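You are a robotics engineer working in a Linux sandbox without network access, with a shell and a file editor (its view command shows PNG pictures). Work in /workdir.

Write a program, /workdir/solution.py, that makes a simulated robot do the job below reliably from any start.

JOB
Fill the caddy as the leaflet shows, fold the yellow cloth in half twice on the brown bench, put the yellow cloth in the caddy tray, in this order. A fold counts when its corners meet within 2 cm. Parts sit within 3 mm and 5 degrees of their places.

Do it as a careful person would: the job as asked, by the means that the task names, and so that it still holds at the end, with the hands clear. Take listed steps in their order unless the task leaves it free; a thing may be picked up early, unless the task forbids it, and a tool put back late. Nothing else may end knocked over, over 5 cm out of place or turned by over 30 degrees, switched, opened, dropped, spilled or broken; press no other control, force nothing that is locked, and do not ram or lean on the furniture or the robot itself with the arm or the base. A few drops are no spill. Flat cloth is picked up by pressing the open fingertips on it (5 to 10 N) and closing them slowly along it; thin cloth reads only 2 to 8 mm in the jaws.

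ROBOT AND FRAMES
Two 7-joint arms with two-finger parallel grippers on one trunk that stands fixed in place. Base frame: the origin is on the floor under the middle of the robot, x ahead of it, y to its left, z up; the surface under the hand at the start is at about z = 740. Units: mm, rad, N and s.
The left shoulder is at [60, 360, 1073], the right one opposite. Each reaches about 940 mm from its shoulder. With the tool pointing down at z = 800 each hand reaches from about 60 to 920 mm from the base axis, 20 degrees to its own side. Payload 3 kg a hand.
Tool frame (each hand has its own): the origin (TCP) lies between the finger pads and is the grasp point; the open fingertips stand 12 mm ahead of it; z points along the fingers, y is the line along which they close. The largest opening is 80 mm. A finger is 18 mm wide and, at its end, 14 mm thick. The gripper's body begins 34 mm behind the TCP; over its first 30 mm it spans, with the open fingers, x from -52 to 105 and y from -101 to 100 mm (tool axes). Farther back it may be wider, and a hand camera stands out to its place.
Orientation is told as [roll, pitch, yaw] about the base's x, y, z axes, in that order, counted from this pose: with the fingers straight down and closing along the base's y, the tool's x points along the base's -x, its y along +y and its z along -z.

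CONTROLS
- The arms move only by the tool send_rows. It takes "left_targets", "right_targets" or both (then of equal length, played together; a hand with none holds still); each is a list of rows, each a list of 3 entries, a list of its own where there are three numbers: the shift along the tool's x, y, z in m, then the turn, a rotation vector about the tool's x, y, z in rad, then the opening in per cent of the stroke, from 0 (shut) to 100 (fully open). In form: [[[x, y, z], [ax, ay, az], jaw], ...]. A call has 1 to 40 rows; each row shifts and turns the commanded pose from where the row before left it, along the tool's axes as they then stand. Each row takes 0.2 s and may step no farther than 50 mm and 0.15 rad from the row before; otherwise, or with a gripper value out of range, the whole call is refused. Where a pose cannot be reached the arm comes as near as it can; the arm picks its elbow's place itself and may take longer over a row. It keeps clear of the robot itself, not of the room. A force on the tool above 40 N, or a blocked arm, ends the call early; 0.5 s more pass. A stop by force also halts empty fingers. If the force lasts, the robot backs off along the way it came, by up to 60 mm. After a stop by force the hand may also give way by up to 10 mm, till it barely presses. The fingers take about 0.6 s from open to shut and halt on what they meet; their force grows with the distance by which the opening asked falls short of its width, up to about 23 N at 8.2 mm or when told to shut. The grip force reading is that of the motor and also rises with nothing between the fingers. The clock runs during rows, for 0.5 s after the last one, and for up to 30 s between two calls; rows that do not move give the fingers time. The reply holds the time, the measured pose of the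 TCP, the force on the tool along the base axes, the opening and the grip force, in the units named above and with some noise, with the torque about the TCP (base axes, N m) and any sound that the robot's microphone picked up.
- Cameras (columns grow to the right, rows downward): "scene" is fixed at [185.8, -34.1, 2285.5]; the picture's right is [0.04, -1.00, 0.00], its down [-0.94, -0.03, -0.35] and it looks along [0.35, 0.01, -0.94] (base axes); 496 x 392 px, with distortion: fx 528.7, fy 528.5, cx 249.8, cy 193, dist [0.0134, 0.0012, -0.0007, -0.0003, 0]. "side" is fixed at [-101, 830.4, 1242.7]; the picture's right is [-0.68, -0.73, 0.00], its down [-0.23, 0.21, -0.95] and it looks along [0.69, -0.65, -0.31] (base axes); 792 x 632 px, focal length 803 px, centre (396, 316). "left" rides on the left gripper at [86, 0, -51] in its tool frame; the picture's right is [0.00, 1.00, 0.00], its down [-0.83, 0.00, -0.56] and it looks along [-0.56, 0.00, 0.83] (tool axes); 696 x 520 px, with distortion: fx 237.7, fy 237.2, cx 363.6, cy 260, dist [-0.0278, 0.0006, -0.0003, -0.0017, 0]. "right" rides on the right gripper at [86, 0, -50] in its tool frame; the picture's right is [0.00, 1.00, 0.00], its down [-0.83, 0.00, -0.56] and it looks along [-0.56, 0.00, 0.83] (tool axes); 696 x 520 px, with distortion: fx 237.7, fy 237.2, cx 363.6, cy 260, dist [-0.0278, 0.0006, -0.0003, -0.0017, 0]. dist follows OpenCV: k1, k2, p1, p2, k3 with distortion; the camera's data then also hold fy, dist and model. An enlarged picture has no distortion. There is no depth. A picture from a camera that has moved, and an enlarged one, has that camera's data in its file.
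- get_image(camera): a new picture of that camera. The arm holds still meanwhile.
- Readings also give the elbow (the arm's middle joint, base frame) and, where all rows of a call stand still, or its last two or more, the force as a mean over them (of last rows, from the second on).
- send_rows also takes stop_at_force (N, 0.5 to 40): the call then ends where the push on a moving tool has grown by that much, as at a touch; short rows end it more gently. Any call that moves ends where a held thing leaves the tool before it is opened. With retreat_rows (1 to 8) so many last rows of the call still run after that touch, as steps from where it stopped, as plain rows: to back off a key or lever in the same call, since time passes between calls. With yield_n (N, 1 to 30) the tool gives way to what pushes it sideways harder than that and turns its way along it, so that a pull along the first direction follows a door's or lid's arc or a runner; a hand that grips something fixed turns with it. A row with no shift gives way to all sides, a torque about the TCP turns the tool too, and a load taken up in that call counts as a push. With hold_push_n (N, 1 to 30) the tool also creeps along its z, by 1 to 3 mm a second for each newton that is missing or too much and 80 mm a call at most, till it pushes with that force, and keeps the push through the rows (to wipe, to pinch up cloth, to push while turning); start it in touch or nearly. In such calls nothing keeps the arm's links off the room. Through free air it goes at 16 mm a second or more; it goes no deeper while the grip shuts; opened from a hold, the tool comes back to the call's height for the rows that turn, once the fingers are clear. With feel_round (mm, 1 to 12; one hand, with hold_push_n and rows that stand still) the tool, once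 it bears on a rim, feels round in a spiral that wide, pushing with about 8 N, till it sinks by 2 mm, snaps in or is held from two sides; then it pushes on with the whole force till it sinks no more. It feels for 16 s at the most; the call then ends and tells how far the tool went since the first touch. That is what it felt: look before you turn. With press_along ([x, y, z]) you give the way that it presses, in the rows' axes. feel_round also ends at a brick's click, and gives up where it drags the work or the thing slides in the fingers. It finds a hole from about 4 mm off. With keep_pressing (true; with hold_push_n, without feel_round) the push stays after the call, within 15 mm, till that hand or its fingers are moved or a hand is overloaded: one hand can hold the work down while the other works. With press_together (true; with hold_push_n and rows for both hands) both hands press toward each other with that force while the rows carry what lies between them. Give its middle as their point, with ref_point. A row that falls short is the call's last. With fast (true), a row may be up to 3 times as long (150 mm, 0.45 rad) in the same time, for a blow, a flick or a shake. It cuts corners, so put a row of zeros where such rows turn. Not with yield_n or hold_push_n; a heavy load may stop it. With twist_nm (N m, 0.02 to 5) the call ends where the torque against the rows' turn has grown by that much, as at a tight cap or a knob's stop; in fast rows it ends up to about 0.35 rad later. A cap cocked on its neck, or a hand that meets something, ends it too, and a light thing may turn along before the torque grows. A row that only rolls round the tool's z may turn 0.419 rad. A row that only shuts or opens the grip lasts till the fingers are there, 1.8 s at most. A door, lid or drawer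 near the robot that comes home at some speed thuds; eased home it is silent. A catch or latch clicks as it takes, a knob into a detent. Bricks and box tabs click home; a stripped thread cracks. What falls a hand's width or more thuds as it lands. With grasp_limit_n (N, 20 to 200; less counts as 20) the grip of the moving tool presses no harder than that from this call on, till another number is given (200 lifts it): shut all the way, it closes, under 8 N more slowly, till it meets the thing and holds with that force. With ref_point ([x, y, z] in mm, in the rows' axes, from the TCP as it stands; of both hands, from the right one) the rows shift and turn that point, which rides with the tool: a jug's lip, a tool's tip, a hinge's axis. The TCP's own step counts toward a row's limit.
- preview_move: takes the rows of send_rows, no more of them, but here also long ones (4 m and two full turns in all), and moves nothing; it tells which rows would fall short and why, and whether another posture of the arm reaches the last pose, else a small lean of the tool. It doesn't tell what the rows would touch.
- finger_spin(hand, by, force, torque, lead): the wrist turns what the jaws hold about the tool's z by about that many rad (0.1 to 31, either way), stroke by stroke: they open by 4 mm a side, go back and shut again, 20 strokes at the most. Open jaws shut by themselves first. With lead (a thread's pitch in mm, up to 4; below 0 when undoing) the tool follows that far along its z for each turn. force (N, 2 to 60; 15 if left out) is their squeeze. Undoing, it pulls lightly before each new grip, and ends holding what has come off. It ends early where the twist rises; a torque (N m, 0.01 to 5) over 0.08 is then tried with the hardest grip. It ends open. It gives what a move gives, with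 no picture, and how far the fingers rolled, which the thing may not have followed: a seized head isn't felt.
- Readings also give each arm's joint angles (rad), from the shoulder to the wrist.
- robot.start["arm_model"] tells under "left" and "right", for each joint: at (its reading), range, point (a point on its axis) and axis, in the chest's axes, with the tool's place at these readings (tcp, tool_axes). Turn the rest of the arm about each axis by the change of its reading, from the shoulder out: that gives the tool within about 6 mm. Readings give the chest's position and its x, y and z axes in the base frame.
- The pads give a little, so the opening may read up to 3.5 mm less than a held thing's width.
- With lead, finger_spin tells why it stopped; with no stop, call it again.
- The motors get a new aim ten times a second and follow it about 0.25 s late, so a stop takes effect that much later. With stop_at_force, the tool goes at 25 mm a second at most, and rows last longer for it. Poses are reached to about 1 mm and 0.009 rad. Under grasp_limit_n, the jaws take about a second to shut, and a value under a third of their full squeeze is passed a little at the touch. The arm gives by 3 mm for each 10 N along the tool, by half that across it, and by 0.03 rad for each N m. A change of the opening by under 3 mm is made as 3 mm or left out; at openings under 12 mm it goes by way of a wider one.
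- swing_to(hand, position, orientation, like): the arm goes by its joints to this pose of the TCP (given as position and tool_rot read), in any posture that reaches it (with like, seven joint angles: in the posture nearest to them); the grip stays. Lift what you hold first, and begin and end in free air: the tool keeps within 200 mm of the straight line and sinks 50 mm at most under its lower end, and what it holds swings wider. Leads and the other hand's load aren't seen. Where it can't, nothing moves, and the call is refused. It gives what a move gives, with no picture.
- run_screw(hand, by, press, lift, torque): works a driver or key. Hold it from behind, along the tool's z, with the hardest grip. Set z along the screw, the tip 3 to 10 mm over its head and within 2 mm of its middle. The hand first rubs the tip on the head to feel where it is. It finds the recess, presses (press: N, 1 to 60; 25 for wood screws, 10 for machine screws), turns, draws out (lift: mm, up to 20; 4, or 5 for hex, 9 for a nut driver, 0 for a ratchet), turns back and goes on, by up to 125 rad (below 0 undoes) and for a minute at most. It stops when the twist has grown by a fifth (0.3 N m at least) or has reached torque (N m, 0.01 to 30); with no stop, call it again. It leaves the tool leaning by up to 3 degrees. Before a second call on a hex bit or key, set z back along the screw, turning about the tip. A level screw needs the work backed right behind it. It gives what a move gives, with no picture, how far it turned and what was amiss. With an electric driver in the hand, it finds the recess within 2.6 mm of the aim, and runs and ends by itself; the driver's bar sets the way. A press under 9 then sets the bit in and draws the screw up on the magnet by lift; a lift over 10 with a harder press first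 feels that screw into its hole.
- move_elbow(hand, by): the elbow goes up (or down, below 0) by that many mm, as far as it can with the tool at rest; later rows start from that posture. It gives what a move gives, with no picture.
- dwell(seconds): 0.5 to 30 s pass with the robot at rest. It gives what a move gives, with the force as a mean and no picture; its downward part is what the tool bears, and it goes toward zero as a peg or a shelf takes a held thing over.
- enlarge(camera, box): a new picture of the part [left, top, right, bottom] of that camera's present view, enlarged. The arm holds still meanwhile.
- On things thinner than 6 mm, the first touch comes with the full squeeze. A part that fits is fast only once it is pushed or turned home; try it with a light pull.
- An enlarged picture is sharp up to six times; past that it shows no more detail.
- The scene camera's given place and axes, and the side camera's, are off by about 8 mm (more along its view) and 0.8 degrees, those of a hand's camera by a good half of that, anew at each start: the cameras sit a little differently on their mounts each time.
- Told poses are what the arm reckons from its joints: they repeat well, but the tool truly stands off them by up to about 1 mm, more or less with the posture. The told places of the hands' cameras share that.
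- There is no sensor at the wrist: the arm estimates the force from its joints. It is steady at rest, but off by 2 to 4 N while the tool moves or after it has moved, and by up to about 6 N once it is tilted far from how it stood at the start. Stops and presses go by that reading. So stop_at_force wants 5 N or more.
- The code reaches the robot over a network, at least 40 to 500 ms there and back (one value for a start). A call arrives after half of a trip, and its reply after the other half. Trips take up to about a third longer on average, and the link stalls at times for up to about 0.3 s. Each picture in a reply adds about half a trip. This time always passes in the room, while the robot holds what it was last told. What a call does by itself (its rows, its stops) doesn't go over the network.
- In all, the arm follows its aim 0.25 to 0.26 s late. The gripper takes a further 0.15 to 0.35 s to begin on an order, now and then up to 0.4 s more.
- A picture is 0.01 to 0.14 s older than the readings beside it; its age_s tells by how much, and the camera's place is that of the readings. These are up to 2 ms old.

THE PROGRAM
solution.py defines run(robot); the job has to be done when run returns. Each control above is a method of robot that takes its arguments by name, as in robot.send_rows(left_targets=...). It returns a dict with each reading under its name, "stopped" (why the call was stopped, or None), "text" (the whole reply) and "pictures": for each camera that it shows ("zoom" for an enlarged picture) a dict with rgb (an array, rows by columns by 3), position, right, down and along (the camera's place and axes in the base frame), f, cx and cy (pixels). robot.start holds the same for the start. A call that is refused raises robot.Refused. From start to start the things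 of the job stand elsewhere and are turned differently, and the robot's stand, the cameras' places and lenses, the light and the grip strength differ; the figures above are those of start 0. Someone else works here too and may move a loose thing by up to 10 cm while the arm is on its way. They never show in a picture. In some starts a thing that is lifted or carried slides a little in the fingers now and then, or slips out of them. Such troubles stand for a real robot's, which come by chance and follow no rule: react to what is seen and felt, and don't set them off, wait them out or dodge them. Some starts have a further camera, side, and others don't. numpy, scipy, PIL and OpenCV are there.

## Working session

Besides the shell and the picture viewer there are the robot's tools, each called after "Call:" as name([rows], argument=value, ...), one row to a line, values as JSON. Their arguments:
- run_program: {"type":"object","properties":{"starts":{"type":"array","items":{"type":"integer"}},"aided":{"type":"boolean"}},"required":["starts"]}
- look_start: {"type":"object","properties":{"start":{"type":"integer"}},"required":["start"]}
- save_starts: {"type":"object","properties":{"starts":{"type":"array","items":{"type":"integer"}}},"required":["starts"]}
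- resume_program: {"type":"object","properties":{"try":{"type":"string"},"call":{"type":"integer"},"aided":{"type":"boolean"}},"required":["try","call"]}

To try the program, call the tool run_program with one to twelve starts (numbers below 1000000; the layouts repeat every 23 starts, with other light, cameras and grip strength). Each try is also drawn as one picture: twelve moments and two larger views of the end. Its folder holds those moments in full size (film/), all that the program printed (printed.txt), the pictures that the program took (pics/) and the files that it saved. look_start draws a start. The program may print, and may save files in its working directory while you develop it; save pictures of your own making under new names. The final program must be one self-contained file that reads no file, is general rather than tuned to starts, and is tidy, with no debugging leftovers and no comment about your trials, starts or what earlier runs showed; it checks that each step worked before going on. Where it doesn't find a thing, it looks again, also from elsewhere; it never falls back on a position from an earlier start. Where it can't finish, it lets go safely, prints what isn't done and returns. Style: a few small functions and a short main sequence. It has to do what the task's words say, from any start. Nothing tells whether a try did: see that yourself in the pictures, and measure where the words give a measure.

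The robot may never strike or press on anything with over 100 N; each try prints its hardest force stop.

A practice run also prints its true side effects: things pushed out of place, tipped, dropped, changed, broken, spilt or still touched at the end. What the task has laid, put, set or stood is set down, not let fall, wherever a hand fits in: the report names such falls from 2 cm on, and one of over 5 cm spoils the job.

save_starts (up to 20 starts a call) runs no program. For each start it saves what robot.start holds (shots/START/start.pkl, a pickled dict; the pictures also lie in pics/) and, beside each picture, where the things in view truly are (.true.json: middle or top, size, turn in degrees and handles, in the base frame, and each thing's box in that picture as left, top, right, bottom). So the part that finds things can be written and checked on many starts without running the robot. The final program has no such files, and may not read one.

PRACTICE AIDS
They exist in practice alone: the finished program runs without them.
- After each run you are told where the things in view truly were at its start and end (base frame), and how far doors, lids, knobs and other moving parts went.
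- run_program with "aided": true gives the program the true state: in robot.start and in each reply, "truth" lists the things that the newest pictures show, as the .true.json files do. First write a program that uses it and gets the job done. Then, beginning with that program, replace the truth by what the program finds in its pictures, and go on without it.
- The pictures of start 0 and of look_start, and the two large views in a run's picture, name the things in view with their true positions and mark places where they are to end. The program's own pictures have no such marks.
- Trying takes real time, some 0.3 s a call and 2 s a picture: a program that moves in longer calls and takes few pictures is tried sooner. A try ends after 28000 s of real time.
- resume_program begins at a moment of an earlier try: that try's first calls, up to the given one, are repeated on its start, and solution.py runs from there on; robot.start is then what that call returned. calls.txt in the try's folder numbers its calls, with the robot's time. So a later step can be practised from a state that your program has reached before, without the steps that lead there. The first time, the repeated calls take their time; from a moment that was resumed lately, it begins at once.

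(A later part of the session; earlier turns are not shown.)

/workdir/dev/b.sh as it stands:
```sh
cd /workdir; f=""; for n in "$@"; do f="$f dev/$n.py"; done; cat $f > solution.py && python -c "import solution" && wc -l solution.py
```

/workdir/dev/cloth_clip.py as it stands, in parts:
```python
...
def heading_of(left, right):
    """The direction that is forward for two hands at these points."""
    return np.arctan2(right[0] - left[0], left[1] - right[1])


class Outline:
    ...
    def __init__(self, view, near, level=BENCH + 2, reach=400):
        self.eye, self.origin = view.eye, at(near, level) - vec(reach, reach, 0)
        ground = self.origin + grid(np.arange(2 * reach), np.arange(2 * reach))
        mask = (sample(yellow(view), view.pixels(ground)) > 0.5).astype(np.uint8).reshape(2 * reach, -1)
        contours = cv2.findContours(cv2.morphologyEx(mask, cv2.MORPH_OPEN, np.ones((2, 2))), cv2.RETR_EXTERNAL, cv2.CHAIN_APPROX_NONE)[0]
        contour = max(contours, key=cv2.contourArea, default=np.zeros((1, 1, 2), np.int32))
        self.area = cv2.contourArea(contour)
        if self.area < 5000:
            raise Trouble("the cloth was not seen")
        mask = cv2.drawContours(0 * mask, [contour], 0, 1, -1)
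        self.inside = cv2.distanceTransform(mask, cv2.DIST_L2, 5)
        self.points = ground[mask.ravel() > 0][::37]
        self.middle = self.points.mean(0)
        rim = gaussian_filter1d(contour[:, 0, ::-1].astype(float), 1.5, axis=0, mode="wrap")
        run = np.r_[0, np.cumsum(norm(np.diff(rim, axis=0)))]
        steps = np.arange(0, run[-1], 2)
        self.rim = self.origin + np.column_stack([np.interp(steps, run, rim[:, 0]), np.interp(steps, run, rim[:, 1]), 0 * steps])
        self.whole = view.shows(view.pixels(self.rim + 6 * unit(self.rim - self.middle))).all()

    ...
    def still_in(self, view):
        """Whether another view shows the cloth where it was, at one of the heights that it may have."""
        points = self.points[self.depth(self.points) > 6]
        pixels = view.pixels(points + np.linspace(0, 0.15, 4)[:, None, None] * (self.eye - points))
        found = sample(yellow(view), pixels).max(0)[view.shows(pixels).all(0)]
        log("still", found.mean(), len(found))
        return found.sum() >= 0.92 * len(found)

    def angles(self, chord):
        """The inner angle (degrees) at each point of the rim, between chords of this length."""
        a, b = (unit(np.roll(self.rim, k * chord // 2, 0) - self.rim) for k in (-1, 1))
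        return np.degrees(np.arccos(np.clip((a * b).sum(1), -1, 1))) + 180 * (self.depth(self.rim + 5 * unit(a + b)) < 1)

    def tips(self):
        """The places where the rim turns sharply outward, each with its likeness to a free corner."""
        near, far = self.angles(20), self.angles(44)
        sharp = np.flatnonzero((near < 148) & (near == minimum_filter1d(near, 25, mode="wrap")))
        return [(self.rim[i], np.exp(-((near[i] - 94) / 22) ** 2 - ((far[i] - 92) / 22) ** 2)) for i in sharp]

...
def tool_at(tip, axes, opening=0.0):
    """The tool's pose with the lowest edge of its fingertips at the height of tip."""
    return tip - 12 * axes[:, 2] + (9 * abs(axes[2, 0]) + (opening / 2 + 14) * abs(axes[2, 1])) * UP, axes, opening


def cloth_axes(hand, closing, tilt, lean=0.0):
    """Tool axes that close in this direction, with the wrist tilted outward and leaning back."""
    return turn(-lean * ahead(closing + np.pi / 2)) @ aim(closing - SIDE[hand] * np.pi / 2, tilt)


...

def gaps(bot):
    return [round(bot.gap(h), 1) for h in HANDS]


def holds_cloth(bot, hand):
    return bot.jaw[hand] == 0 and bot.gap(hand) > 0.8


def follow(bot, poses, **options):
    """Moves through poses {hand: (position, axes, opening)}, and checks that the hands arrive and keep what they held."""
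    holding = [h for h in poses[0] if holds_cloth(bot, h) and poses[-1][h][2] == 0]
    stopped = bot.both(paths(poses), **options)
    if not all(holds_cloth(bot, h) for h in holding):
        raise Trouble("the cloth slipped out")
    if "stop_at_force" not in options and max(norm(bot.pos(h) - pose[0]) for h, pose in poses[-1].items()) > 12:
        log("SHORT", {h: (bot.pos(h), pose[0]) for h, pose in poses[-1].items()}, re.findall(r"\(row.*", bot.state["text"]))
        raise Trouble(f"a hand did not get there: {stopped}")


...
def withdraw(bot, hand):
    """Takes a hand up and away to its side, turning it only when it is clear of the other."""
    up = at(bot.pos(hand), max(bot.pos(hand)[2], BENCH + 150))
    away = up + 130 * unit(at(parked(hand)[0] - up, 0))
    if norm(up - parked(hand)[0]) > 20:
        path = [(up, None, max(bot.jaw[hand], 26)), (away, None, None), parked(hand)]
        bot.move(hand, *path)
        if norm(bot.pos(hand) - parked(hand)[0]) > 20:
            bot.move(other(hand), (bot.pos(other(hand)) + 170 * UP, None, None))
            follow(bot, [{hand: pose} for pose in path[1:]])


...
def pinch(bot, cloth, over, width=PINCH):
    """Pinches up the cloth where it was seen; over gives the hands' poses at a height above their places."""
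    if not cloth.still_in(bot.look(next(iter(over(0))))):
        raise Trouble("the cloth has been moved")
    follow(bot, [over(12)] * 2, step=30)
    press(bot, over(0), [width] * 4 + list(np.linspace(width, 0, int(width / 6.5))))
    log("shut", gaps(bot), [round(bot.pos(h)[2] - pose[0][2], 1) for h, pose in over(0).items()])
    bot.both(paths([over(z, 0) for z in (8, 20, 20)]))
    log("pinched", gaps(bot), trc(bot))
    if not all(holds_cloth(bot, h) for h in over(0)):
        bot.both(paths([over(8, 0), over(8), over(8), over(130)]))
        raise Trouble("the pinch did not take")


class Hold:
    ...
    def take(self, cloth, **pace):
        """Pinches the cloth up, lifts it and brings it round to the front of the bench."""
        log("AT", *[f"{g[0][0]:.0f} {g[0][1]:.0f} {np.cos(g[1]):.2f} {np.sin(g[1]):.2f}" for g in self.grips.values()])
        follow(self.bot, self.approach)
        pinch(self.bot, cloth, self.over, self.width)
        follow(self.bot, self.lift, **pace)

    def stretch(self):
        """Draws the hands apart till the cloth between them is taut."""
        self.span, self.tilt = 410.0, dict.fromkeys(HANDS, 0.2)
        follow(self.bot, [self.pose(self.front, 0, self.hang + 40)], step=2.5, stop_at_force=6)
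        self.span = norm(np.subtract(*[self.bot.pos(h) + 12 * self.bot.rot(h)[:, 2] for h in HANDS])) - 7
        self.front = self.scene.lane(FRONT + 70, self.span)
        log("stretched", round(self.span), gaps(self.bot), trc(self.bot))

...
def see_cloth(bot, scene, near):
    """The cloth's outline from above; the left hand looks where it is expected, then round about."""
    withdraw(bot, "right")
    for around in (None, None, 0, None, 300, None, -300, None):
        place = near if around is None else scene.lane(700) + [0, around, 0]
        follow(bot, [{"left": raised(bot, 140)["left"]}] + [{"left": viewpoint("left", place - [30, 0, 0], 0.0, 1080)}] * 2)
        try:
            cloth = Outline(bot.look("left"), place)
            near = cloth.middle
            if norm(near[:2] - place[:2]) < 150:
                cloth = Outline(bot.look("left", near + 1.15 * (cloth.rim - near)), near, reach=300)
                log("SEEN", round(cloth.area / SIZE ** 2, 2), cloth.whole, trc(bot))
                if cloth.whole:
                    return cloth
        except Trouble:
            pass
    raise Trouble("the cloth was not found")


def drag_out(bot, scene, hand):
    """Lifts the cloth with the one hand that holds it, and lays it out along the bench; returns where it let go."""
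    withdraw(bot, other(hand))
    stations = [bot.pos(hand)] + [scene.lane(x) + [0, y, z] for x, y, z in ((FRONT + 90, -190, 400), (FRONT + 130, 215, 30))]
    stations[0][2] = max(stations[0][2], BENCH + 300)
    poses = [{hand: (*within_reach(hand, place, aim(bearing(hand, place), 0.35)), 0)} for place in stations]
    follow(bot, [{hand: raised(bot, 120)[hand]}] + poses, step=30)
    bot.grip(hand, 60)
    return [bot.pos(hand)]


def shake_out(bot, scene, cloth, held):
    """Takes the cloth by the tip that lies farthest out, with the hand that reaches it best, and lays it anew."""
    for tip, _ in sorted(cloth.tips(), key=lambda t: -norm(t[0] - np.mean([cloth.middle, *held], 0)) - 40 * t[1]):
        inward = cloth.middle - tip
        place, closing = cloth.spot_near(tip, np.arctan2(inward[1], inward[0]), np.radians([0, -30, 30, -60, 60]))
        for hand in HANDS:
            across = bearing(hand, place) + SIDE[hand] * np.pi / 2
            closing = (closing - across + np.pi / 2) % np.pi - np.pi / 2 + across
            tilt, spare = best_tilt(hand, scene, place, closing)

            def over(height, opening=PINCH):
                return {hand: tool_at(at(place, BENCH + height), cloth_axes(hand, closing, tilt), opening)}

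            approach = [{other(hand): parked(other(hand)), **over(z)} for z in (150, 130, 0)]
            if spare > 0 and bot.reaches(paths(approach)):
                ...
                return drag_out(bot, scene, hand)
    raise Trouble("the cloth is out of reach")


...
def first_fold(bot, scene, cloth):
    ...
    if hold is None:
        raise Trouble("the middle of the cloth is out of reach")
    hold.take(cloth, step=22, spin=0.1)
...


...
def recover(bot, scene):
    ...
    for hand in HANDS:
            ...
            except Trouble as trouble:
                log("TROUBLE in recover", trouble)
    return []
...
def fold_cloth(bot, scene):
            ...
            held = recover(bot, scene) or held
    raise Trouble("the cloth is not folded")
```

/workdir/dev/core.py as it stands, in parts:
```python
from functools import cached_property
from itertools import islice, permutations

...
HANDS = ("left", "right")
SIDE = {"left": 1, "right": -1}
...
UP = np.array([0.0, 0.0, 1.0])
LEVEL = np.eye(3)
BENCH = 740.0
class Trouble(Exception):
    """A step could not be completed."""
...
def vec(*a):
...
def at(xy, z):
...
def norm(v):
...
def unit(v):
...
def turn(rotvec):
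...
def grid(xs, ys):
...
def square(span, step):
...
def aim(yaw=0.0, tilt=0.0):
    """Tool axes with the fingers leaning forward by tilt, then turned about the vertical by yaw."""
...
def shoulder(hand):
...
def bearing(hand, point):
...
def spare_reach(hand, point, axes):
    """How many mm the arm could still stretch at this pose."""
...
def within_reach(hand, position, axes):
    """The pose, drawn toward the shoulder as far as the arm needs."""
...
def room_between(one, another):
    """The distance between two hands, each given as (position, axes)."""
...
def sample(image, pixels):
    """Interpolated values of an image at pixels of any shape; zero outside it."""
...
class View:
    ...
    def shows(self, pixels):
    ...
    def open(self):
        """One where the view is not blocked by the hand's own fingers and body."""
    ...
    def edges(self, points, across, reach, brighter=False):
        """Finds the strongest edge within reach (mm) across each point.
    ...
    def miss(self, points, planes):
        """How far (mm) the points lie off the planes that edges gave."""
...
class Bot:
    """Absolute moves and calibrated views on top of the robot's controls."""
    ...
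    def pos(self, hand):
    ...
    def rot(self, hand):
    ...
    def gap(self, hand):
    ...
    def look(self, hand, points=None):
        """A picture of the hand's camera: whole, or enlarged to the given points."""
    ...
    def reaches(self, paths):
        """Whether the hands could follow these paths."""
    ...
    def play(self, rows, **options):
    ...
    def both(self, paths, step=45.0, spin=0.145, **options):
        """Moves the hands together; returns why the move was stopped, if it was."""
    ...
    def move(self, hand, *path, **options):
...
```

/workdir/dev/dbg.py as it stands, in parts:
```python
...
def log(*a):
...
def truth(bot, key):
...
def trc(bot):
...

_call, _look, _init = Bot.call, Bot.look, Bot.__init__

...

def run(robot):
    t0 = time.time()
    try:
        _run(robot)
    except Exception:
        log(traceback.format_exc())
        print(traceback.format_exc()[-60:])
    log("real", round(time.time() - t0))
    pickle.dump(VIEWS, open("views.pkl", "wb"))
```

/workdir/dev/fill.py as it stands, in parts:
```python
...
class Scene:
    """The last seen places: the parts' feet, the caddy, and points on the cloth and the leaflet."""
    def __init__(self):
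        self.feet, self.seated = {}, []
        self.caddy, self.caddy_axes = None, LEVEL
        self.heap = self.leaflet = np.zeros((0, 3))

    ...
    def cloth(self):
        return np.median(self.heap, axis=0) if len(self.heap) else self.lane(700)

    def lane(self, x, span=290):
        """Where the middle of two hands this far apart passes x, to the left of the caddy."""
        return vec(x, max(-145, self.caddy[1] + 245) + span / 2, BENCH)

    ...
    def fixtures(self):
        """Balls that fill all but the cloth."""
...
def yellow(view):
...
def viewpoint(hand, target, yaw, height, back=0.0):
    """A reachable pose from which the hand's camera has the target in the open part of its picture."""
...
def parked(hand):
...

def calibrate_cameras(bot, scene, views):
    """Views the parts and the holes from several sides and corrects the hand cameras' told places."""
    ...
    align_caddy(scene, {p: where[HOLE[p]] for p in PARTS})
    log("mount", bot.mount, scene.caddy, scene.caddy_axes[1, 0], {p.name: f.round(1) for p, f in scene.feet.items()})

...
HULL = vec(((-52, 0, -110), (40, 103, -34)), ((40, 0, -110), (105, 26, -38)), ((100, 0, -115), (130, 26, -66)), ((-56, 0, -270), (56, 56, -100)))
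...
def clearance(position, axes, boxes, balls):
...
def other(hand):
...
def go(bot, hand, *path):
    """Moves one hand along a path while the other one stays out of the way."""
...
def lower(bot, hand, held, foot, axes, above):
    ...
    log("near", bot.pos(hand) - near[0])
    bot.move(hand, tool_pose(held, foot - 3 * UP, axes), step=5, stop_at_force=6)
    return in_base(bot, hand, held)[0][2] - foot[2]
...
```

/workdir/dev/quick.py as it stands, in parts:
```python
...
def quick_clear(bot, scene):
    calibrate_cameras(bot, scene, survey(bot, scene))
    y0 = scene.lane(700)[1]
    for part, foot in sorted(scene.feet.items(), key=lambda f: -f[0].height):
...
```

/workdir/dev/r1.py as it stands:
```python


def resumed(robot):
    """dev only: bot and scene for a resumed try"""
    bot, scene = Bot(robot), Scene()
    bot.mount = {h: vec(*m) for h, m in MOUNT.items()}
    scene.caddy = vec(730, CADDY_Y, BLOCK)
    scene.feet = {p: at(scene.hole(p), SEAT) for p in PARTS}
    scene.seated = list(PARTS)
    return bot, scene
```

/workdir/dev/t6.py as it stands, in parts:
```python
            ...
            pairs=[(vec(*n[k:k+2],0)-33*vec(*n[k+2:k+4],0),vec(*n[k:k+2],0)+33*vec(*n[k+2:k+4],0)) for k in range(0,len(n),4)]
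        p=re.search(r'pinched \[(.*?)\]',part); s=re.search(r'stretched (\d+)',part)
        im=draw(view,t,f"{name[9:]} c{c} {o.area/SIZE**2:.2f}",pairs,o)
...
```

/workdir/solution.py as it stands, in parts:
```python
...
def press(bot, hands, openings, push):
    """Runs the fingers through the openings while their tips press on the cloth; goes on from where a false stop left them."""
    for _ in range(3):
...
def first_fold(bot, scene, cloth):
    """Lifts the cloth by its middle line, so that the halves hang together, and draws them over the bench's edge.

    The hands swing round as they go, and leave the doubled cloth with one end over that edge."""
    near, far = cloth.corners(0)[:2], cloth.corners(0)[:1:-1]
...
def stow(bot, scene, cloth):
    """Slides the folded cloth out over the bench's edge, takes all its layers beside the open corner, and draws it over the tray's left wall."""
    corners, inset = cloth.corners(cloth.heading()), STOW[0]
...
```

```bash
cd /workdir; cat > dev/cloth.py <<'E'


# ---------------------------------------------------------------- seeing the cloth

SIZE = 314.0
TRAY = vec(60, 0, -20)
CHANCE = np.random.default_rng(0)


def ahead(heading):
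    return turn(heading * UP)[:, 0]


def heading_of(left, right):
    """The direction that is forward for two hands at these points."""
    return np.arctan2(right[0] - left[0], left[1] - right[1])


class Outline:
    """The cloth's outline on a level, from one view: its rim in steps of 2 mm, and how deep points lie inside it."""

    def __init__(self, view, near, level=BENCH, reach=400):
        self.eye, self.level, self.origin = view.eye, level, at(near, level + 2) - vec(reach, reach, 0)
        ground = self.origin + grid(np.arange(2 * reach), np.arange(2 * reach))
        mask = (sample(yellow(view), view.pixels(ground)) > 0.5).astype(np.uint8).reshape(2 * reach, -1)
        contours = cv2.findContours(cv2.morphologyEx(mask, cv2.MORPH_OPEN, np.ones((2, 2))), cv2.RETR_EXTERNAL, cv2.CHAIN_APPROX_NONE)[0]
        contour = max(contours, key=cv2.contourArea, default=np.zeros((1, 1, 2), np.int32))
        self.area = cv2.contourArea(contour)
        if self.area < 5000:
            raise Trouble("the cloth was not seen")
        mask = cv2.drawContours(0 * mask, [contour], 0, 1, -1)
        self.inside = cv2.distanceTransform(mask, cv2.DIST_L2, 5)
        self.points = ground[mask.ravel() > 0][::37]
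        self.middle = self.points.mean(0)
        rim = gaussian_filter1d(contour[:, 0, ::-1].astype(float), 1.5, axis=0, mode="wrap")
        run = np.r_[0, np.cumsum(norm(np.diff(rim, axis=0)))]
        steps = np.arange(0, run[-1], 2)
        self.rim = self.origin + np.column_stack([np.interp(steps, run, rim[:, 0]), np.interp(steps, run, rim[:, 1]), 0 * steps])
        self.whole = view.shows(view.pixels(self.rim + 6 * unit(self.rim - self.middle))).all()

    def depth(self, points):
        return sample(self.inside, (points - self.origin)[..., 1::-1])

    def nearest(self, point):
        return self.rim[norm(self.rim - point).argmin()]

    def still_in(self, view):
        """Whether another view shows the cloth where it was, at one of the heights that it may have."""
        points = self.points[self.depth(self.points) > 6]
        pixels = view.pixels(points + np.linspace(0, 0.15, 4)[:, None, None] * (self.eye - points))
        found = sample(yellow(view), pixels).max(0)[view.shows(pixels).all(0)]
        log("still", found.mean(), len(found))
        return found.sum() >= 0.92 * len(found)

    def angles(self, chord):
        """The inner angle (degrees) at each point of the rim, between chords of this length."""
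        a, b = (unit(np.roll(self.rim, k * chord // 2, 0) - self.rim) for k in (-1, 1))
        return np.degrees(np.arccos(np.clip((a * b).sum(1), -1, 1))) + 180 * (self.depth(self.rim + 5 * unit(a + b)) < 1)

    def tips(self):
        """The places where the rim turns sharply outward, each with its likeness to a free corner."""
        near, far = self.angles(20), self.angles(44)
        sharp = np.flatnonzero((near < 148) & (near == minimum_filter1d(near, 25, mode="wrap")))
        return [(self.rim[i], np.exp(-((near[i] - 94) / 22) ** 2 - ((far[i] - 92) / 22) ** 2)) for i in sharp]

    def corners(self):
        """Near left, near right, far right and far left corner."""
        return vec(*[self.rim[(self.rim @ ahead(k * np.pi / 4)).argmax()] for k in (3, -3, -1, 1)])

    def oblong(self, widths, lengths):
        """Whether it is four-sided, with its sides across and along the base's x within these ranges."""
        c = self.corners()
        sides = norm(c - np.roll(c, -1, 0))
        fill = self.area / (norm(np.cross(c[0] - c[2], c[1] - c[3])) / 2)
        log("oblong", sides, round(fill, 3))
        return all(a < side < b for side, (a, b) in zip(sides, [widths, lengths] * 2)) and 0.95 < fill < 1.11

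    def spots_near(self, hand, point, heading, front):
        """(cost, place, closing direction) for the spots near the point at which both open fingertips stand on the cloth."""
        spots = point + square(75, 1.5)
        for closing in heading + np.radians([0, -22, 22, -45, 45, -68, 68, -90, 90]):
            outward = SIDE[hand] * ahead(closing + np.pi / 2)
            pads = spots[:, None] + (PINCH / 2 + 7) * vec(-1, 0, 1)[:, None] * ahead(closing)
            fits = (self.depth(pads) > 8).all(1) & (self.depth(pads + 8 * outward) > 7).all(1) & (pads[..., 0] > front + 6).all(1)
            cost = np.where(fits, norm(spots - point) + 16 * abs(closing - heading), np.inf)
            if fits.any() and abs(closing) < 1.9:
                yield cost.min(), at(spots[cost.argmin()], self.level), closing


def see_cloth(bot, scene, near):
    """The cloth's outline from above; the left hand looks where it is expected, then round about."""
    withdraw(bot, "right")
    for around in (None, None, 0, None, 300, None, -300, None):
        place = near if around is None else scene.lane(180) + [0, around, 0]
        follow(bot, [{"left": raised(bot, 140)["left"]}] + [{"left": viewpoint("left", place - [30, 0, 0], 0.0, 1080)}] * 2)
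        try:
            cloth = Outline(bot.look("left"), place)
            near = cloth.middle
            if norm(near[:2] - place[:2]) < 150:
                cloth = Outline(bot.look("left", near + 1.15 * (cloth.rim - near)), near, reach=300)
                log("SEEN", round(cloth.area / SIZE ** 2, 2), cloth.whole, trc(bot))
                if cloth.whole:
                    return cloth
        except Trouble:
            pass
    raise Trouble("the cloth was not found")


# ---------------------------------------------------------------- pinching and laying the cloth

PINCH = 52.0


def tool_at(tip, axes, opening=0.0):
    """The tool's pose with the lowest edge of its fingertips at the height of tip."""
    return tip - 12 * axes[:, 2] + (9 * abs(axes[2, 0]) + (opening / 2 + 14) * abs(axes[2, 1])) * UP, axes, opening


def cloth_axes(hand, closing, tilt, lean=0.0):
    """Tool axes that close in this direction, with the wrist tilted outward and leaning back."""
    return turn(-lean * ahead(closing + np.pi / 2)) @ aim(closing - SIDE[hand] * np.pi / 2, tilt)


def stances(hand, scene, spots, liked, lean=0.0):
    """(cost, (place, closing direction, tilt), pose) for the ways in which the hand can stand on these spots, the best first."""
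    balls, found = scene.fixtures(), []
    for cost, place, closing in spots:
        for tilt in np.arange(-0.5, 0.4, 0.07):
            pose = tool_at(place, cloth_axes(hand, closing, tilt, lean))[:2]
            spare = min(spare_reach(hand, *pose), clearance(*pose, HULL, balls), 18)
            if spare > 4:
                found.append((cost + 25 * abs(tilt - liked) - 1.5 * spare, (place, closing, tilt), pose))
    return sorted(found, key=lambda f: f[0])


def arms_apart(poses):
    """Whether neither wrist comes under the other arm, and the hands have room."""
    wrists = {h: (position - 207 * axes[:, 2])[:2] for h, (position, axes) in poses.items()}
    arms = {h: np.linspace(wrists[h], shoulder(h)[:2], 30) for h in HANDS}
    return all(norm(arms[h] - wrists[other(h)]).min() > 150 for h in HANDS) and room_between(*poses.values()) > 14


def pairings(choices):
    """Grips for both hands out of each one's stances, the best first."""
    for pair in sorted(product(*choices), key=lambda pair: pair[0][0] + pair[1][0]):
        if arms_apart({h: stance[2] for h, stance in zip(HANDS, pair)}):
            yield {h: stance[1] for h, stance in zip(HANDS, pair)}


def standing(grips, height, opening):
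    """The hands' poses this high over their grips {hand: (place, closing direction, tilt)}."""
    return {h: tool_at(place + height * UP, cloth_axes(h, closing, tilt), opening) for h, (place, closing, tilt) in grips.items()}


def paths(poses):
    return {h: [pose[h] for pose in poses] for h in poses[0]}


def holds_cloth(bot, hand):
    return bot.jaw[hand] == 0 and bot.gap(hand) > 0.8


def follow(bot, poses, **options):
    """Moves through poses {hand: (position, axes, opening)}, and checks that the hands arrive and keep what they held."""
    holding = [h for h in poses[0] if holds_cloth(bot, h) and poses[-1][h][2] == 0]
    stopped = bot.both(paths(poses), **options)
    if not all(holds_cloth(bot, h) for h in holding):
        raise Trouble("the cloth slipped out")
    if "stop_at_force" not in options and max(norm(bot.pos(h) - pose[0]) for h, pose in poses[-1].items()) > 12:
        log("SHORT", {h: (bot.pos(h), pose[0]) for h, pose in poses[-1].items()}, re.findall(r"\(row.*", bot.state["text"]))
        raise Trouble(f"a hand did not get there: {stopped}")


def raised(bot, height):
    return {h: (at(bot.pos(h), max(bot.pos(h)[2], BENCH + height)), None, bot.jaw[h]) for h in HANDS}


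def withdraw(bot, hand):
    """Takes a hand up and away to its side, turning it only when it is clear of the other."""
    up = at(bot.pos(hand), max(bot.pos(hand)[2], BENCH + 150))
    away = up + 130 * unit(at(parked(hand)[0] - up, 0)) + 60 * UP
    if norm(up - parked(hand)[0]) > 20:
        path = [(up, None, max(bot.jaw[hand], 26)), (away, None, None), parked(hand)]
        bot.move(hand, *path)
        if norm(bot.pos(hand) - parked(hand)[0]) > 20:
            bot.move(other(hand), (bot.pos(other(hand)) + 170 * UP, None, None))
            follow(bot, [{hand: pose} for pose in path[1:]])


def press(bot, hands, openings, push):
    """Runs the fingers through the openings while their tips press on the cloth; goes on from where a false stop left them."""
    for _ in range(3):
        if not bot.play({h: [[[0, 0, 0], [0, 0, 0], opening / 0.8] for opening in openings] for h in hands}, hold_push_n=push):
            break
        openings = [opening for opening in openings if opening < max(map(bot.gap, hands))] or [0]


def pinch(bot, cloth, grips, width, push, thickest=20.0):
    """Pinches up the cloth where it was seen; a pinch that is empty or too thick is spread out again."""
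    hands = list(grips)
    log("AT", *[f"{g[0][0]:.0f} {g[0][1]:.0f} {np.cos(g[1]):.2f} {np.sin(g[1]):.2f}" for g in grips.values()])
    if not cloth.still_in(bot.look(hands[0])):
        raise Trouble("the cloth has been moved")
    follow(bot, [standing(grips, 12, width)] * 2, step=30)
    press(bot, hands, [width] * 4 + list(np.linspace(width, 0, int(width / 6.5))) + [0], push)
    log("shut", gaps(bot))
    bot.both(paths([standing(grips, z, 0) for z in (8, 20, 20)]))
    log("pinched", gaps(bot), trc(bot))
    if not all(holds_cloth(bot, h) and bot.gap(h) < thickest for h in hands):
        bot.both(paths([standing(grips, 6, 0)]))
        press(bot, hands, [0] * 3 + list(np.linspace(6, width + 2, 7)) + [width + 2] * 2, push)
        bot.both(paths([standing(grips, z, width) for z in (20, 130)]))
        raise Trouble("the pinch did not take")


class Hold:
    """Both hands on the cloth, side by side: the ways to their grips and from there to a place at the bench's front."""

    def __init__(self, grips, front, width, tilts):
        self.grips, self.front, self.width, self.tilts = grips, front, width, tilts
        left, right = (grips[h][0] for h in HANDS)
        self.span, middle, heading = norm(left - right) - 2, (left + right) / 2, heading_of(left, right)
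        near = HANDS[int(heading < 0)]
        self.approach = [standing(grips, z, width) for z in (150, 130, 130)]
        self.approach[0][near] = self.approach[0][near][0] + 110 * SIDE[near] * ahead(heading + np.pi / 2), *self.approach[0][near][1:]
        self.lift = [standing({h: (self.side(h, at(middle + t * (front - middle), BENCH), (1 - t) * heading), (1 - t) * closing, tilt + t * (tilts[h] - tilt))
                               for h, (_, closing, tilt) in grips.items()}, max(t * (front[2] - BENCH), min(front[2] - BENCH, 220)), 0)
                     for t in np.linspace(0, 1, 7)]
        self.way = paths(self.approach + [standing(grips, 0, width)] + self.lift)

    def side(self, hand, middle, heading=0.0):
        return middle + SIDE[hand] * self.span / 2 * ahead(heading + np.pi / 2)

    def pose(self, middle, heading=0.0, leans=(0.0, 0.0), opening=0.0):
        return {h: tool_at(self.side(h, middle, heading), cloth_axes(h, heading, self.tilts[h], lean), opening) for h, lean in zip(HANDS, leans)}

    def take(self, bot, cloth, push, thickest=20.0, **pace):
        log("hold", {h: (g[0][:2].round(), round(np.degrees(g[1])), round(g[2], 2)) for h, g in self.grips.items()})
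        follow(bot, self.approach)
        pinch(bot, cloth, self.grips, self.width, push, thickest)
        follow(bot, self.lift, **pace)

    def stretch(self, bot):
        """Draws the hands apart till the cloth between them is taut."""
        self.span = 410.0
        follow(bot, [self.pose(self.front)], step=2.5, stop_at_force=6)
        self.span = norm(np.subtract(*[bot.pos(h) + 12 * bot.rot(h)[:, 2] for h in HANDS])) - 7
        log("stretched", round(self.span), gaps(bot), trc(bot))


def let_go(bot, stroke):
    """Opens the fingers and strokes the pleat that they held down flat."""
    bot.both({h: [(None, None, 26)] for h in HANDS})
    bot.both(paths([stroke]), step=14)
    follow(bot, [raised(bot, 140)])


# ---------------------------------------------------------------- opening the cloth out

def tip_pairs(cloth, held, doubt):
    """Pairs of tips by which to lift the cloth, the most promising first; doubt shuffles them.

    A heap is best taken by its two ends, anything wider by the free corners of a long edge. A flap falls open only if its fold
    hangs level, so a cloth that came out too narrow is next taken by one side. held tells where the hands last let go."""
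    heap, pairs = cloth.area < 0.33 * SIZE ** 2, []
    for (a, a_free), (b, b_free) in permutations(cloth.tips(), 2):
        heading, length = heading_of(a, b), norm(a - b)
        beside = (cloth.points - a) @ ahead(heading)
        outside = min((beside > 0).mean(), (beside < 0).mean())
        again = sum(min((norm(p[:2] - h[:2]) for h in held), default=100) < 75 for p in (a, b))
        narrow = cloth.area > 0.5 * SIZE ** 2 and abs(heading) < 0.5 and length < SIZE - 45
        merit = (length + 0.5 * norm(vec(a, b) - cloth.middle).sum()) / SIZE + 0.25 * (a_free + b_free) - 0.15 * again ** 2 - 0.3 * narrow
        if abs(heading) < 1.85 and length > 170 and (heap or length < SIZE + 25):
            pairs.append((merit - 0.05 * abs(heading) - (0 if heap else 3 * outside) + CHANCE.normal(0, 0.05 * doubt), a, b))
    pairs.sort(key=lambda p: -p[0])
    log("pairs", [(round(p[0], 2), *p[1][:2].round(), *p[2][:2].round()) for p in pairs[:4]])
    return [tips for merit, *tips in pairs[:5] if merit > pairs[0][0] - 0.4]


def opening_holds(scene, cloth, pairs, doubt):
    for tips in pairs:
        aims = [tip + CHANCE.uniform(0, 8 * min(doubt, 3)) * unit(cloth.middle - tip) for tip in tips]
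        choices = [stances(h, scene, cloth.spots_near(h, aim_at, heading_of(*tips), scene.front), 0.15) for h, aim_at in zip(HANDS, aims)]
        for grips in islice(pairings(choices), 0, 20, 6):
            yield Hold(grips, scene.lane(70, max(norm(tips[0] - tips[1]), 290)) + 315 * UP, PINCH, dict.fromkeys(HANDS, 0.25))


def spread(bot, scene, cloth, hold):
    """Lifts the cloth with both hands, stretches it, and draws it over the bench's front edge; returns where the hands let go."""
    hold.take(bot, cloth, 13, step=35)
    hold.stretch(bot)
    front, late, end, stroke = (scene.lane(x, max(hold.span, 290)) + z * UP for x, z in ((-80, 315), (158, 40), (250, 10), (292, 7)))
    for h in HANDS:
        ways = [{round(s[1][2], 2) for s in stances(h, scene, [(0, hold.side(h, place), 0)], 0, 0.25)} for place in (late, end, stroke)]
        hold.tilts[h] = min(set.intersection(*ways), key=lambda tilt: abs(tilt - 0.2), default=0.0)
    follow(bot, [hold.pose(front)] * 4, step=24)
    follow(bot, [hold.pose(front - 168 * UP), hold.pose(late, 0, (0.12, 0.12)), hold.pose(end, 0, (0.25, 0.25))], step=24)
    log("laid", hold.tilts, gaps(bot), trc(bot))
    let_go(bot, hold.pose(stroke, 0, (0.25, 0.25), 26))
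    return [hold.side(h, end + [25, 0, 0]) for h in HANDS]


def drag_out(bot, scene, hand):
    """Lifts the cloth with the one hand that holds it, and lays it out along the bench; returns where it let go."""
    withdraw(bot, other(hand))
    stations = [at(bot.pos(hand), max(bot.pos(hand)[2], BENCH + 330)), scene.lane(90) + [0, -150, 400], scene.lane(130) + [0, 215, 30]]
    poses = [{hand: (*within_reach(hand, place, aim(bearing(hand, place), 0.35)), 0)} for place in stations]
    follow(bot, [{hand: raised(bot, 120)[hand]}] + poses, step=30)
    bot.grip(hand, 60)
    return [bot.pos(hand)]


def shake_out(bot, scene, cloth, held):
    """Takes the cloth with one hand, by a tip far from where it was last held, and lays it anew."""
    away = np.mean([cloth.middle] + held, 0)
    tips = [tip for tip, free in sorted(cloth.tips(), key=lambda t: -norm(t[0] - away) - CHANCE.uniform(0, 60) - 40 * t[1])]
    for tip, hand in product(tips + [cloth.middle], HANDS):
        spots = cloth.spots_near(hand, tip, bearing(hand, tip) + SIDE[hand] * 0.8, scene.front)
        for _, grip, _ in stances(hand, scene, spots, 0.15)[:12:6]:
            approach = [{other(hand): parked(other(hand)), **standing({hand: grip}, z, PINCH)} for z in (170, 130, 0)]
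            if bot.reaches(paths(approach)):
                log("shake")
                follow(bot, approach[:2])
                pinch(bot, cloth, {hand: grip}, PINCH, 13)
                return drag_out(bot, scene, hand)
    raise Trouble("the cloth is out of reach")


def open_out(bot, scene, cloth, held, doubt):
    """One step toward a flat cloth; doubt counts the steps that have not helped. Returns where the hands let go."""
    pairs = [] if cloth.area < 0.4 * SIZE ** 2 and doubt % 3 == 2 else tip_pairs(cloth, held, doubt)
    hold = next((hold for hold in opening_holds(scene, cloth, pairs, doubt) if bot.reaches(hold.way)), None)
    return spread(bot, scene, cloth, hold) if hold else shake_out(bot, scene, cloth, held)


# ---------------------------------------------------------------- folding and stowing

def first_fold(bot, scene, cloth):
    """Lifts the cloth by its middle line, so that the halves hang together, and draws them over the bench's edge.

    The hands swing round as they go, and leave the doubled cloth with its open side to the left and one end over that edge."""
    near, far = cloth.corners()[:2], cloth.corners()[:1:-1]
    ends = vec(*[at(cloth.nearest(point), BENCH) for point in near + (SIZE / 2 - 2) * unit(far - near)])
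    choices = [stances(h, scene, [(0, place, heading_of(*ends))], 0) for h, place in zip(HANDS, ends + 22 * unit(ends[::-1] - ends))]
    end = vec(scene.front, np.clip(scene.caddy[1] + 290, 75, 120), BENCH)
    holds = (Hold(grips, end + [-40, 265, 167], 58, {h: grips[h][2] for h in HANDS}) for grips in islice(pairings(choices), 3))
    hold = next((hold for hold in holds if bot.reaches(hold.way)), None)
    if hold is None:
        raise Trouble("the middle of the cloth is out of reach")

    def pose(x, y, z, degrees, lean=0.0, opening=0.0):
        heading = np.radians(degrees)
        return hold.pose(end + [x, y, z] + hold.span / 2 * ahead(heading + np.pi / 2), heading, lean * vec(0.27, -0.12), opening)

    hold.take(bot, cloth, 15, 2.95, step=22, spin=0.1)
    follow(bot, [pose(-80, 130, 167, 0)] * 4, step=14)
    log("hang", gaps(bot), trc(bot))
    follow(bot, [pose(-80, 130, 73, 0), pose(-3, 125, 45, -15), pose(22, 108, 25, -45), pose(20, 80, 18, -75, 0.7), pose(5, 45, 14, -90, 1),
                 pose(-8, 0, 11, -90, 1)], step=14, spin=0.06)
    log("swung", gaps(bot), trc(bot))
    let_go(bot, pose(-8, -45, 9.5, -90, 1, 26))
    return end + [140, 50, 0]


def clipping(points, height, lean, opening=0.0):
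    """Poses of hands that lean back, with the tips of their lower fingers this high over the points {hand: point}."""
    axes = {h: cloth_axes(h, 0, 0.15 * (len(points) - 1), lean) for h in points}
    shift = opening / 2 * vec(np.cos(lean), 0, np.sin(lean))
    return {h: (at(point, BENCH + height) + shift - 12 * axes[h][:, 2], axes[h], opening) for h, point in points.items()}


def shifted(points, x, outward=0.0):
    return {h: point + [x, SIDE[h] * outward, 0] for h, point in points.items()}


def clip(bot, cloth, points, leans):
    """Takes an edge that overhangs the bench by its faces, hand by hand: the lower finger lifts it, the upper one closes on it.

    Returns the lean, out of those given, that the arms allow."""
    follow(bot, [clipping(shifted(points, -60, 80), 150, 0.4, 64)] * 2)
    if not cloth.still_in(bot.look("right")):
        raise Trouble("the cloth has been moved")
    ways = {lean: [clipping(shifted(points, x), -28, lean, 64) for x in (-55, -6)] for lean in leans}
    lean = next((lean for lean in leans if bot.reaches(paths(ways[lean]))), None)
    if lean is None:
        raise Trouble("the edge of the cloth is out of reach")
    follow(bot, ways[lean][:1] * 2)
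    follow(bot, ways[lean][1:] * 2, step=15)
    for hand in points:
        follow(bot, [{hand: clipping(points, 3, lean, 54)[hand]}] * 2, step=10)
        follow(bot, [{hand: clipping(points, 3, lean, opening)[hand]} for opening in (44, 34, 24, 15, 7, 0, 0, 0)])
    log("clipped", lean, gaps(bot), trc(bot))
    return lean


def unclip(bot, points, height, lean):
    follow(bot, [clipping(points, height, lean, 28)] * 4)
    follow(bot, [clipping(shifted(points, -50), height - 4, lean, 28)], step=10)
    follow(bot, [clipping(shifted(points, -60, 80), 150, 0.4, 28)])


def second_fold(bot, scene, cloth):
    """Lifts the doubled cloth by its overhanging end, draws the other end onto the bench, and lays the first back on it."""
    corners, inset = cloth.corners(), vec((0, -16, 0), (0, 32, 0))
    along = unit(corners[[3, 2]] - corners[:2])
    depth = (scene.front - 5 - corners[:2, :1]) / along[:, :1]
    if not 6 < depth.min() <= depth.max() < 34:
        raise Trouble("the end of the cloth is not over the bench's edge")
    clips = dict(zip(HANDS, corners[:2] + depth * along + inset))
    middle, half = vec(scene.front, max(scene.caddy[1] + 295, 10), BENCH), (clips["left"] - clips["right"])[1] / 2
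    line = shifted(dict.fromkeys(HANDS, middle), 0, half)
    log("depth", depth.ravel())
    lean = clip(bot, cloth, clips, (0.7, 0.6, 0.5))
    if min(map(bot.gap, HANDS)) < 2.4:
        unclip(bot, clips, 3, lean)
        raise Trouble("a layer was left out")
    follow(bot, [clipping(clips, 40, lean), clipping(shifted(clips, -20), 200, 0.4), clipping(shifted(line, -70), 280, 0.3)]
           + [clipping(shifted(line, -70), 200, 0.3)] * 3, step=20, spin=0.1)
    follow(bot, [clipping(shifted(line, x), z, 0.4) for x, z in ((160, 90), (280, 50))], step=18)
    follow(bot, [clipping(shifted(line, 185), 135, 0.3)] * 2, step=14)
    under = Outline(bot.look("left"), middle, reach=115).corners()[:2]
    log("apex", under[:, :2].round().tolist(), gaps(bot), trc(bot))
    goal = under + inset + (depth + 19) * [1, 0, 0]
    if norm(goal - vec(*shifted(line, 50).values())).max() > 45:
        goal = vec(*shifted(line, 50).values())
    goal = dict(zip(HANDS, goal.mean(0) + half * unit(goal - goal[::-1])))
    follow(bot, [clipping(shifted(goal, 70), 90, 0.5), clipping(shifted(goal, 20), 45, lean)] + [clipping(goal, 18, lean)] * 2, step=12, spin=0.08)
    log("laid", gaps(bot), trc(bot))
    unclip(bot, goal, 18, lean)
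    return middle + [90, 0, 0]


def slide(bot, place, shift):
    """Presses the right hand's open fingertips on the folded cloth and slides it."""
    follow(bot, [{"right": tool_at(at(place, BENCH + 150), aim(), 80)}] * 2)
    follow(bot, [{"right": tool_at(at(place, BENCH + 16), aim(), 80)}] * 2, step=30)
    steps = int(norm(shift) / 4) + 1
    step = (bot.rot("right").T @ shift / steps / 1000).tolist()
    bot.play({"right": [[step if 7 < k < 8 + steps else [0, 0, 0], [0, 0, 0], 100] for k in range(steps + 10)]}, hold_push_n=20)
    bot.move("right", tool_at(at(place + shift, BENCH + 120), aim(), 80))


def into_tray(scene, y, z, lean, opening=0.0):
    """The right hand's pose, turned to face left, with the tip of its lower finger over the tray."""
    tray = scene.caddy + scene.caddy_axes @ TRAY - [35, 0, 0]
    tilt = np.clip((12 - min(spare_reach("right", tray + [0, dy, 30], aim(np.pi)) for dy in (-90, 190))) / 170, 0, 0.25)
    axes = turn([lean, 0, 0]) @ aim(np.pi, -tilt)
    return {"right": (tray + [0, y, z] + opening / 2 * vec(0, np.cos(lean), np.sin(lean)) - 12 * axes[:, 2], axes, opening)}


def stow(bot, scene, cloth):
    """Slides the folded cloth out over the bench's edge, takes all its layers beside the open corner, and draws it over the tray's left wall."""
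    left, right = cloth.corners()[:2]
    edge = left + 45 * unit(right - left)
    point = {"right": vec(scene.front - 5, edge[1], BENCH)}
    withdraw(bot, "left")
    if edge[0] > scene.front - 20:
        slide(bot, (left + right) / 2 + [max(42, edge[0] - scene.front + 36 - (left + right)[0] / 2 + scene.front), 0, 0], vec(scene.front - 29 - edge[0], 0, 0))
    log("slid", trc(bot))
    lean = clip(bot, cloth, point, (0.8, 0.7, 0.6))
    if bot.gap("right") < 3.6:
        unclip(bot, point, 3, lean)
        raise Trouble("a layer was left out")
    follow(bot, [clipping(point, 40, lean), clipping(shifted(point, 40), 210, 0.1)] + [into_tray(scene, 190, 205, 0.1)] * 4, step=18, spin=0.11)
    log("hang", gaps(bot), trc(bot))
    way = (190, 150, 0.1), (130, 115, 0.15), (70, 78, 0.2), (-5, 36, 0.25), (-50, 17, 0.25), (-50, 17, 0.25)
    follow(bot, [into_tray(scene, *place) for place in way], step=12)
    log("laid", gaps(bot), trc(bot))
    follow(bot, [into_tray(scene, -50, 17, 0.25, 22)] * 4)
    follow(bot, [into_tray(scene, *place, 22) for place in ((-74, 30, 0.25), (-85, 60, 0.25), (-85, 180, 0.1))], step=10)


def see_tray(bot, scene):
    """The outline of the cloth in the tray."""
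    tray = scene.caddy + scene.caddy_axes @ TRAY
    follow(bot, [{"right": viewpoint("right", tray + [20, 0, 0], np.pi, 1000, 60)}] * 2)
    cloth = Outline(bot.look("right", tray + square(130, 130)), tray, tray[2] + 6, 200)
    log("TRAY", rel(bot))
    return cloth


def recover(bot, scene):
    """Lays down whatever cloth a hand still holds; returns where it let go."""
    for hand in HANDS:
        if holds_cloth(bot, hand):
            try:
                return drag_out(bot, scene, hand)
            except Trouble as trouble:
                log("TROUBLE in recover", trouble)
    return []


def fold_and_stow(bot, scene):
    """Opens the cloth out, folds it twice and puts it in the tray; looks after each step, and starts over where one has failed."""
    whole, half, quarter = (SIZE - 12, SIZE + 12), (SIZE / 2 - 14, SIZE / 2 + 8), (SIZE / 2 - 12, SIZE / 2 + 14)
    done, near, held, best, doubt = None, scene.cloth, [], 0, 0
    for _ in range(STEPS):
        cloth = see_cloth(bot, scene, near)
        near = scene.lane(160)
        log("STATE", done and done.__name__, doubt, rel(bot))
        try:
            if done == second_fold and cloth.oblong(quarter, quarter):
                stow(bot, scene, cloth)
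                see_tray(bot, scene).oblong(quarter, quarter)
                return
            if done == first_fold and cloth.oblong(half, whole):
                done, near = second_fold, second_fold(bot, scene, cloth)
            elif done == open_out and cloth.oblong(whole, (SIZE - 62, SIZE + 10)):
                done, near, held, best = first_fold, first_fold(bot, scene, cloth), [], 0
            else:
                best, doubt = (cloth.area, 0) if cloth.area > 1.06 * best else (0.95 * best, doubt + 1)
                done, held = open_out, open_out(bot, scene, cloth, held, doubt)
        except Trouble as trouble:
            log("TROUBLE", trouble, gaps(bot), trc(bot))
            done, held = None, recover(bot, scene) or held
    raise Trouble("the cloth is not folded")


STEPS = 14
E
python - <<'E'
s=open('/workdir/dev/core.py').read()
s=s.replace("from itertools import islice, permutations","from itertools import islice, permutations, product")
open('/workdir/dev/core.py','w').write(s)
s=open('/workdir/dev/fill.py').read()
s=s.replace('''        self.caddy, self.caddy_axes = None, LEVEL
''','''        self.caddy, self.caddy_axes, self.front = None, LEVEL, None
''').replace("else self.lane(700)","else self.lane(180)")
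s=s.replace('''        """Where the middle of two hands this far apart passes x, to the left of the caddy."""
        return vec(x, max''','''        """Where the middle of two hands this far apart is x beyond the bench's front edge, to the left of the caddy."""
        return vec(self.front + x, max''')
s=s.replace('''def calibrate_cameras(''','''def find_front(scene, views):
    """The x of the bench's front edge, to the left of the caddy."""
    found = []
    for view in views:
        points = scene.caddy * [1, 1, 0] + grid([-210.0], np.arange(140, 500, 10)) + BENCH * UP
        points = points[np.abs(points[:, 1] - view.eye[1]) < 200]
        if len(points) and view.eye[0] > points[0, 0]:
            seen, planes = view.edges(points, np.tile(vec(1, 0, 0), (len(points), 1)), 30)
            found += list(points[seen, 0] - view.miss(points[seen], planes) / (planes @ view.axes[0]))
    log("front", len(found), np.percentile(found, [10, 30, 50, 70, 90]))
    if len(found) < 10:
        raise Trouble("the bench's front edge was not found")
    return np.median(found)


def calibrate_cameras(''')
s=s.replace('''    log("mount",''','''    scene.front = find_front(scene, views)
    log("mount",''')
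open('/workdir/dev/fill.py','w').write(s)
s=open('/workdir/dev/dbg.py').read()
s=s.replace("_call, _look, _init =",'''def gaps(bot):
    return [round(bot.gap(h), 1) for h in HANDS]


def rel(bot):
    if not truth(bot, "cloth"):
        return None
    c = vec(*truth(bot, "cloth")["own_corners"])
    d = norm(c[:, None, :2] - c[:, :2])
    return f"HALF {np.sort(d, 1)[:, 1].max():.0f} MISS {d.max():.0f} {c.astype(int).tolist()}"


_call, _look, _init =''')
open('/workdir/dev/dbg.py','w').write(s)
s=open('/workdir/dev/quick.py').read().replace("scene.lane(700)","scene.lane(180)")
open('/workdir/dev/quick.py','w').write(s)
s=open('/workdir/dev/r1.py').read().replace("    scene.feet =","    scene.front = 523.0\n    scene.feet =")
open('/workdir/dev/r1.py','w').write(s)
open('/workdir/dev/c17.py','w').write('''

def run(robot):
    bot = Bot(robot)
    scene = Scene()
    quick_clear(bot, scene)
    fold_and_stow(bot, scene)
''')
E
sh dev/b.sh core items fill cloth quick c17 dbg; cat dev/items.py; cat dev/lv.py dev/t4.py
```

```text
1582 solution.py


# ---------------------------------------------------------------- the parts and the caddy

# Mean and spread of each colour, as View.tint gives it.
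COLOURS = {
    "amber": ((0.26, -0.35, -0.80), (0.13, 0.19, 0.33)), "cream": ((-0.09, 0.04, 0.15), (0.05, 0.06, 0.28)),
    "black": ((-0.13, 0.16, -0.90), (0.08, 0.09, 0.50)), "bristle": ((-0.07, -0.03, 0.20), (0.04, 0.06, 0.25)),
    "metal": ((-0.16, 0.16, 0.05), (0.06, 0.08, 0.32)), "red": ((0.75, -0.05, -0.65), (0.25, 0.12, 0.35)),
    "orange": ((0.33, -0.52, -0.30), (0.14, 0.24, 0.38)), "green": ((-0.38, 0.03, -0.45), (0.13, 0.09, 0.45)),
    "blue": ((-0.47, 0.60, -0.35), (0.17, 0.20, 0.45)), "white": ((-0.16, 0.15, 0.38), (0.06, 0.07, 0.22)),
}
BLOCK = BENCH + 28
SEAT = BENCH + 8


def likeness(view, colour):
    """A map of how much each pixel looks like the colour."""
    if colour not in view.maps:
        mean, spread = COLOURS[colour]
        view.maps[colour] = (np.exp(-(((view.tint - mean) / spread) ** 2).sum(2) / 3) * view.open).astype(np.float32)
    return view.maps[colour]


def round_the_axis(z, r, ways):
    """Points (or directions) with the given heights and radii, each in all the level ways."""
    return (z[:, None, None] * UP + r[:, None, None] * ways).reshape(-1, 3)


def across_rings(points, eye):
    """The outward way across the pictures of circles round the z axis."""
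    way = unit(np.cross(np.cross(UP, points), points - eye))
    return way * np.sign((way[:, :2] * points[:, :2]).sum(1))[:, None]


class Part:
    """A solid of revolution. outline lists (height, radius, colour of the piece that ends there) from the foot up."""

    brighter = False

    def __init__(self, name, hole, hold, outline):
        self.name, self.hole, self.bore, self.hold = name, vec(*hole[:2], 0), hole[2], hold
        self.corners = vec((0, 0), *[o[:2] for o in outline])
        colours = np.array([o[2] for o in outline])
        steps = np.diff(self.corners, axis=0)
        self.faces = unit(steps[:, ::-1] * [-1, 1])
        self.banded = colours[1:] != colours[:-1]
        counts = np.ceil(norm(steps) / 8).astype(int) * (norm(steps) > 2)
        piece = np.repeat(np.arange(len(steps)), counts)
        share = np.concatenate([(np.arange(n) + 0.5) / max(n, 1) for n in counts])
        self.z, self.r = (self.corners[piece] + share[:, None] * steps[piece]).T
        self.nz, self.nr = self.faces[piece].T
        self.points, self.normals = round_the_axis(self.z, self.r, circle(14)), round_the_axis(self.nz, self.nr, circle(14))
        self.areas = np.repeat(self.r * norm(steps)[piece] / counts[piece], 14)
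        self.colours = np.repeat(colours[piece], 14)
        self.height, self.radius = self.corners.max(0)
        self.width = 2 * self.r[np.abs(self.z - hold) < 11].max()
        self.opening = min(80, self.width + 24)

    def scores(self, view, foot, shifts, axes=LEVEL):
        """How well the picture's colours agree with the part at each shift from foot."""
        points, normals = foot + self.points @ axes.T, self.normals @ axes.T
        facing = (normals * unit(view.eye - points)).sum(1)
        weight = self.areas * facing * (facing > 0.3) * (points[:, 2] > BLOCK * (foot[2] == SEAT))
        total, shares = np.zeros(len(shifts)), 1e-9
        for colour in set(self.colours[weight > 0]):
            alike, mine = likeness(view, colour), self.colours == colour
            inside, rim = mine & (weight > 0), mine & (np.abs(facing) < 0.25) & (self.areas > 12)
            share = np.sqrt(weight[inside].sum())
            total += sample(alike, view.pixels(shifts[:, None] + points[inside])) @ weight[inside] / share
            if rim.any():
                total -= share * sample(alike, view.pixels(shifts[:, None] + points[rim] + 4 * normals[rim])).mean(1)
            shares += share
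        return total / shares

    def contour(self, eye):
        """Points on the flanks, rims and colour borders that show from eye, and the ways across them (own axes)."""
        cos = (self.r - self.nz * (eye[2] - self.z) / (self.nr + 1e-9)) / (norm(eye[:2]) + 1e-9)
        on = np.abs(cos) < 0.9
        angle = np.arctan2(eye[1], eye[0]) + np.arccos(cos[on])[:, None] * [-1, 1]
        ways = np.stack([np.cos(angle), np.sin(angle), 0 * angle], -1)
        rims = round_the_axis(*self.corners[1:-1].T, circle(32))
        below, above = ((round_the_axis(*f.T, circle(32)) * unit(eye - rims)).sum(1) for f in (self.faces[:-1], self.faces[1:]))
        bend = self.faces[1:, 0] * self.faces[:-1, 1] - self.faces[1:, 1] * self.faces[:-1, 0]
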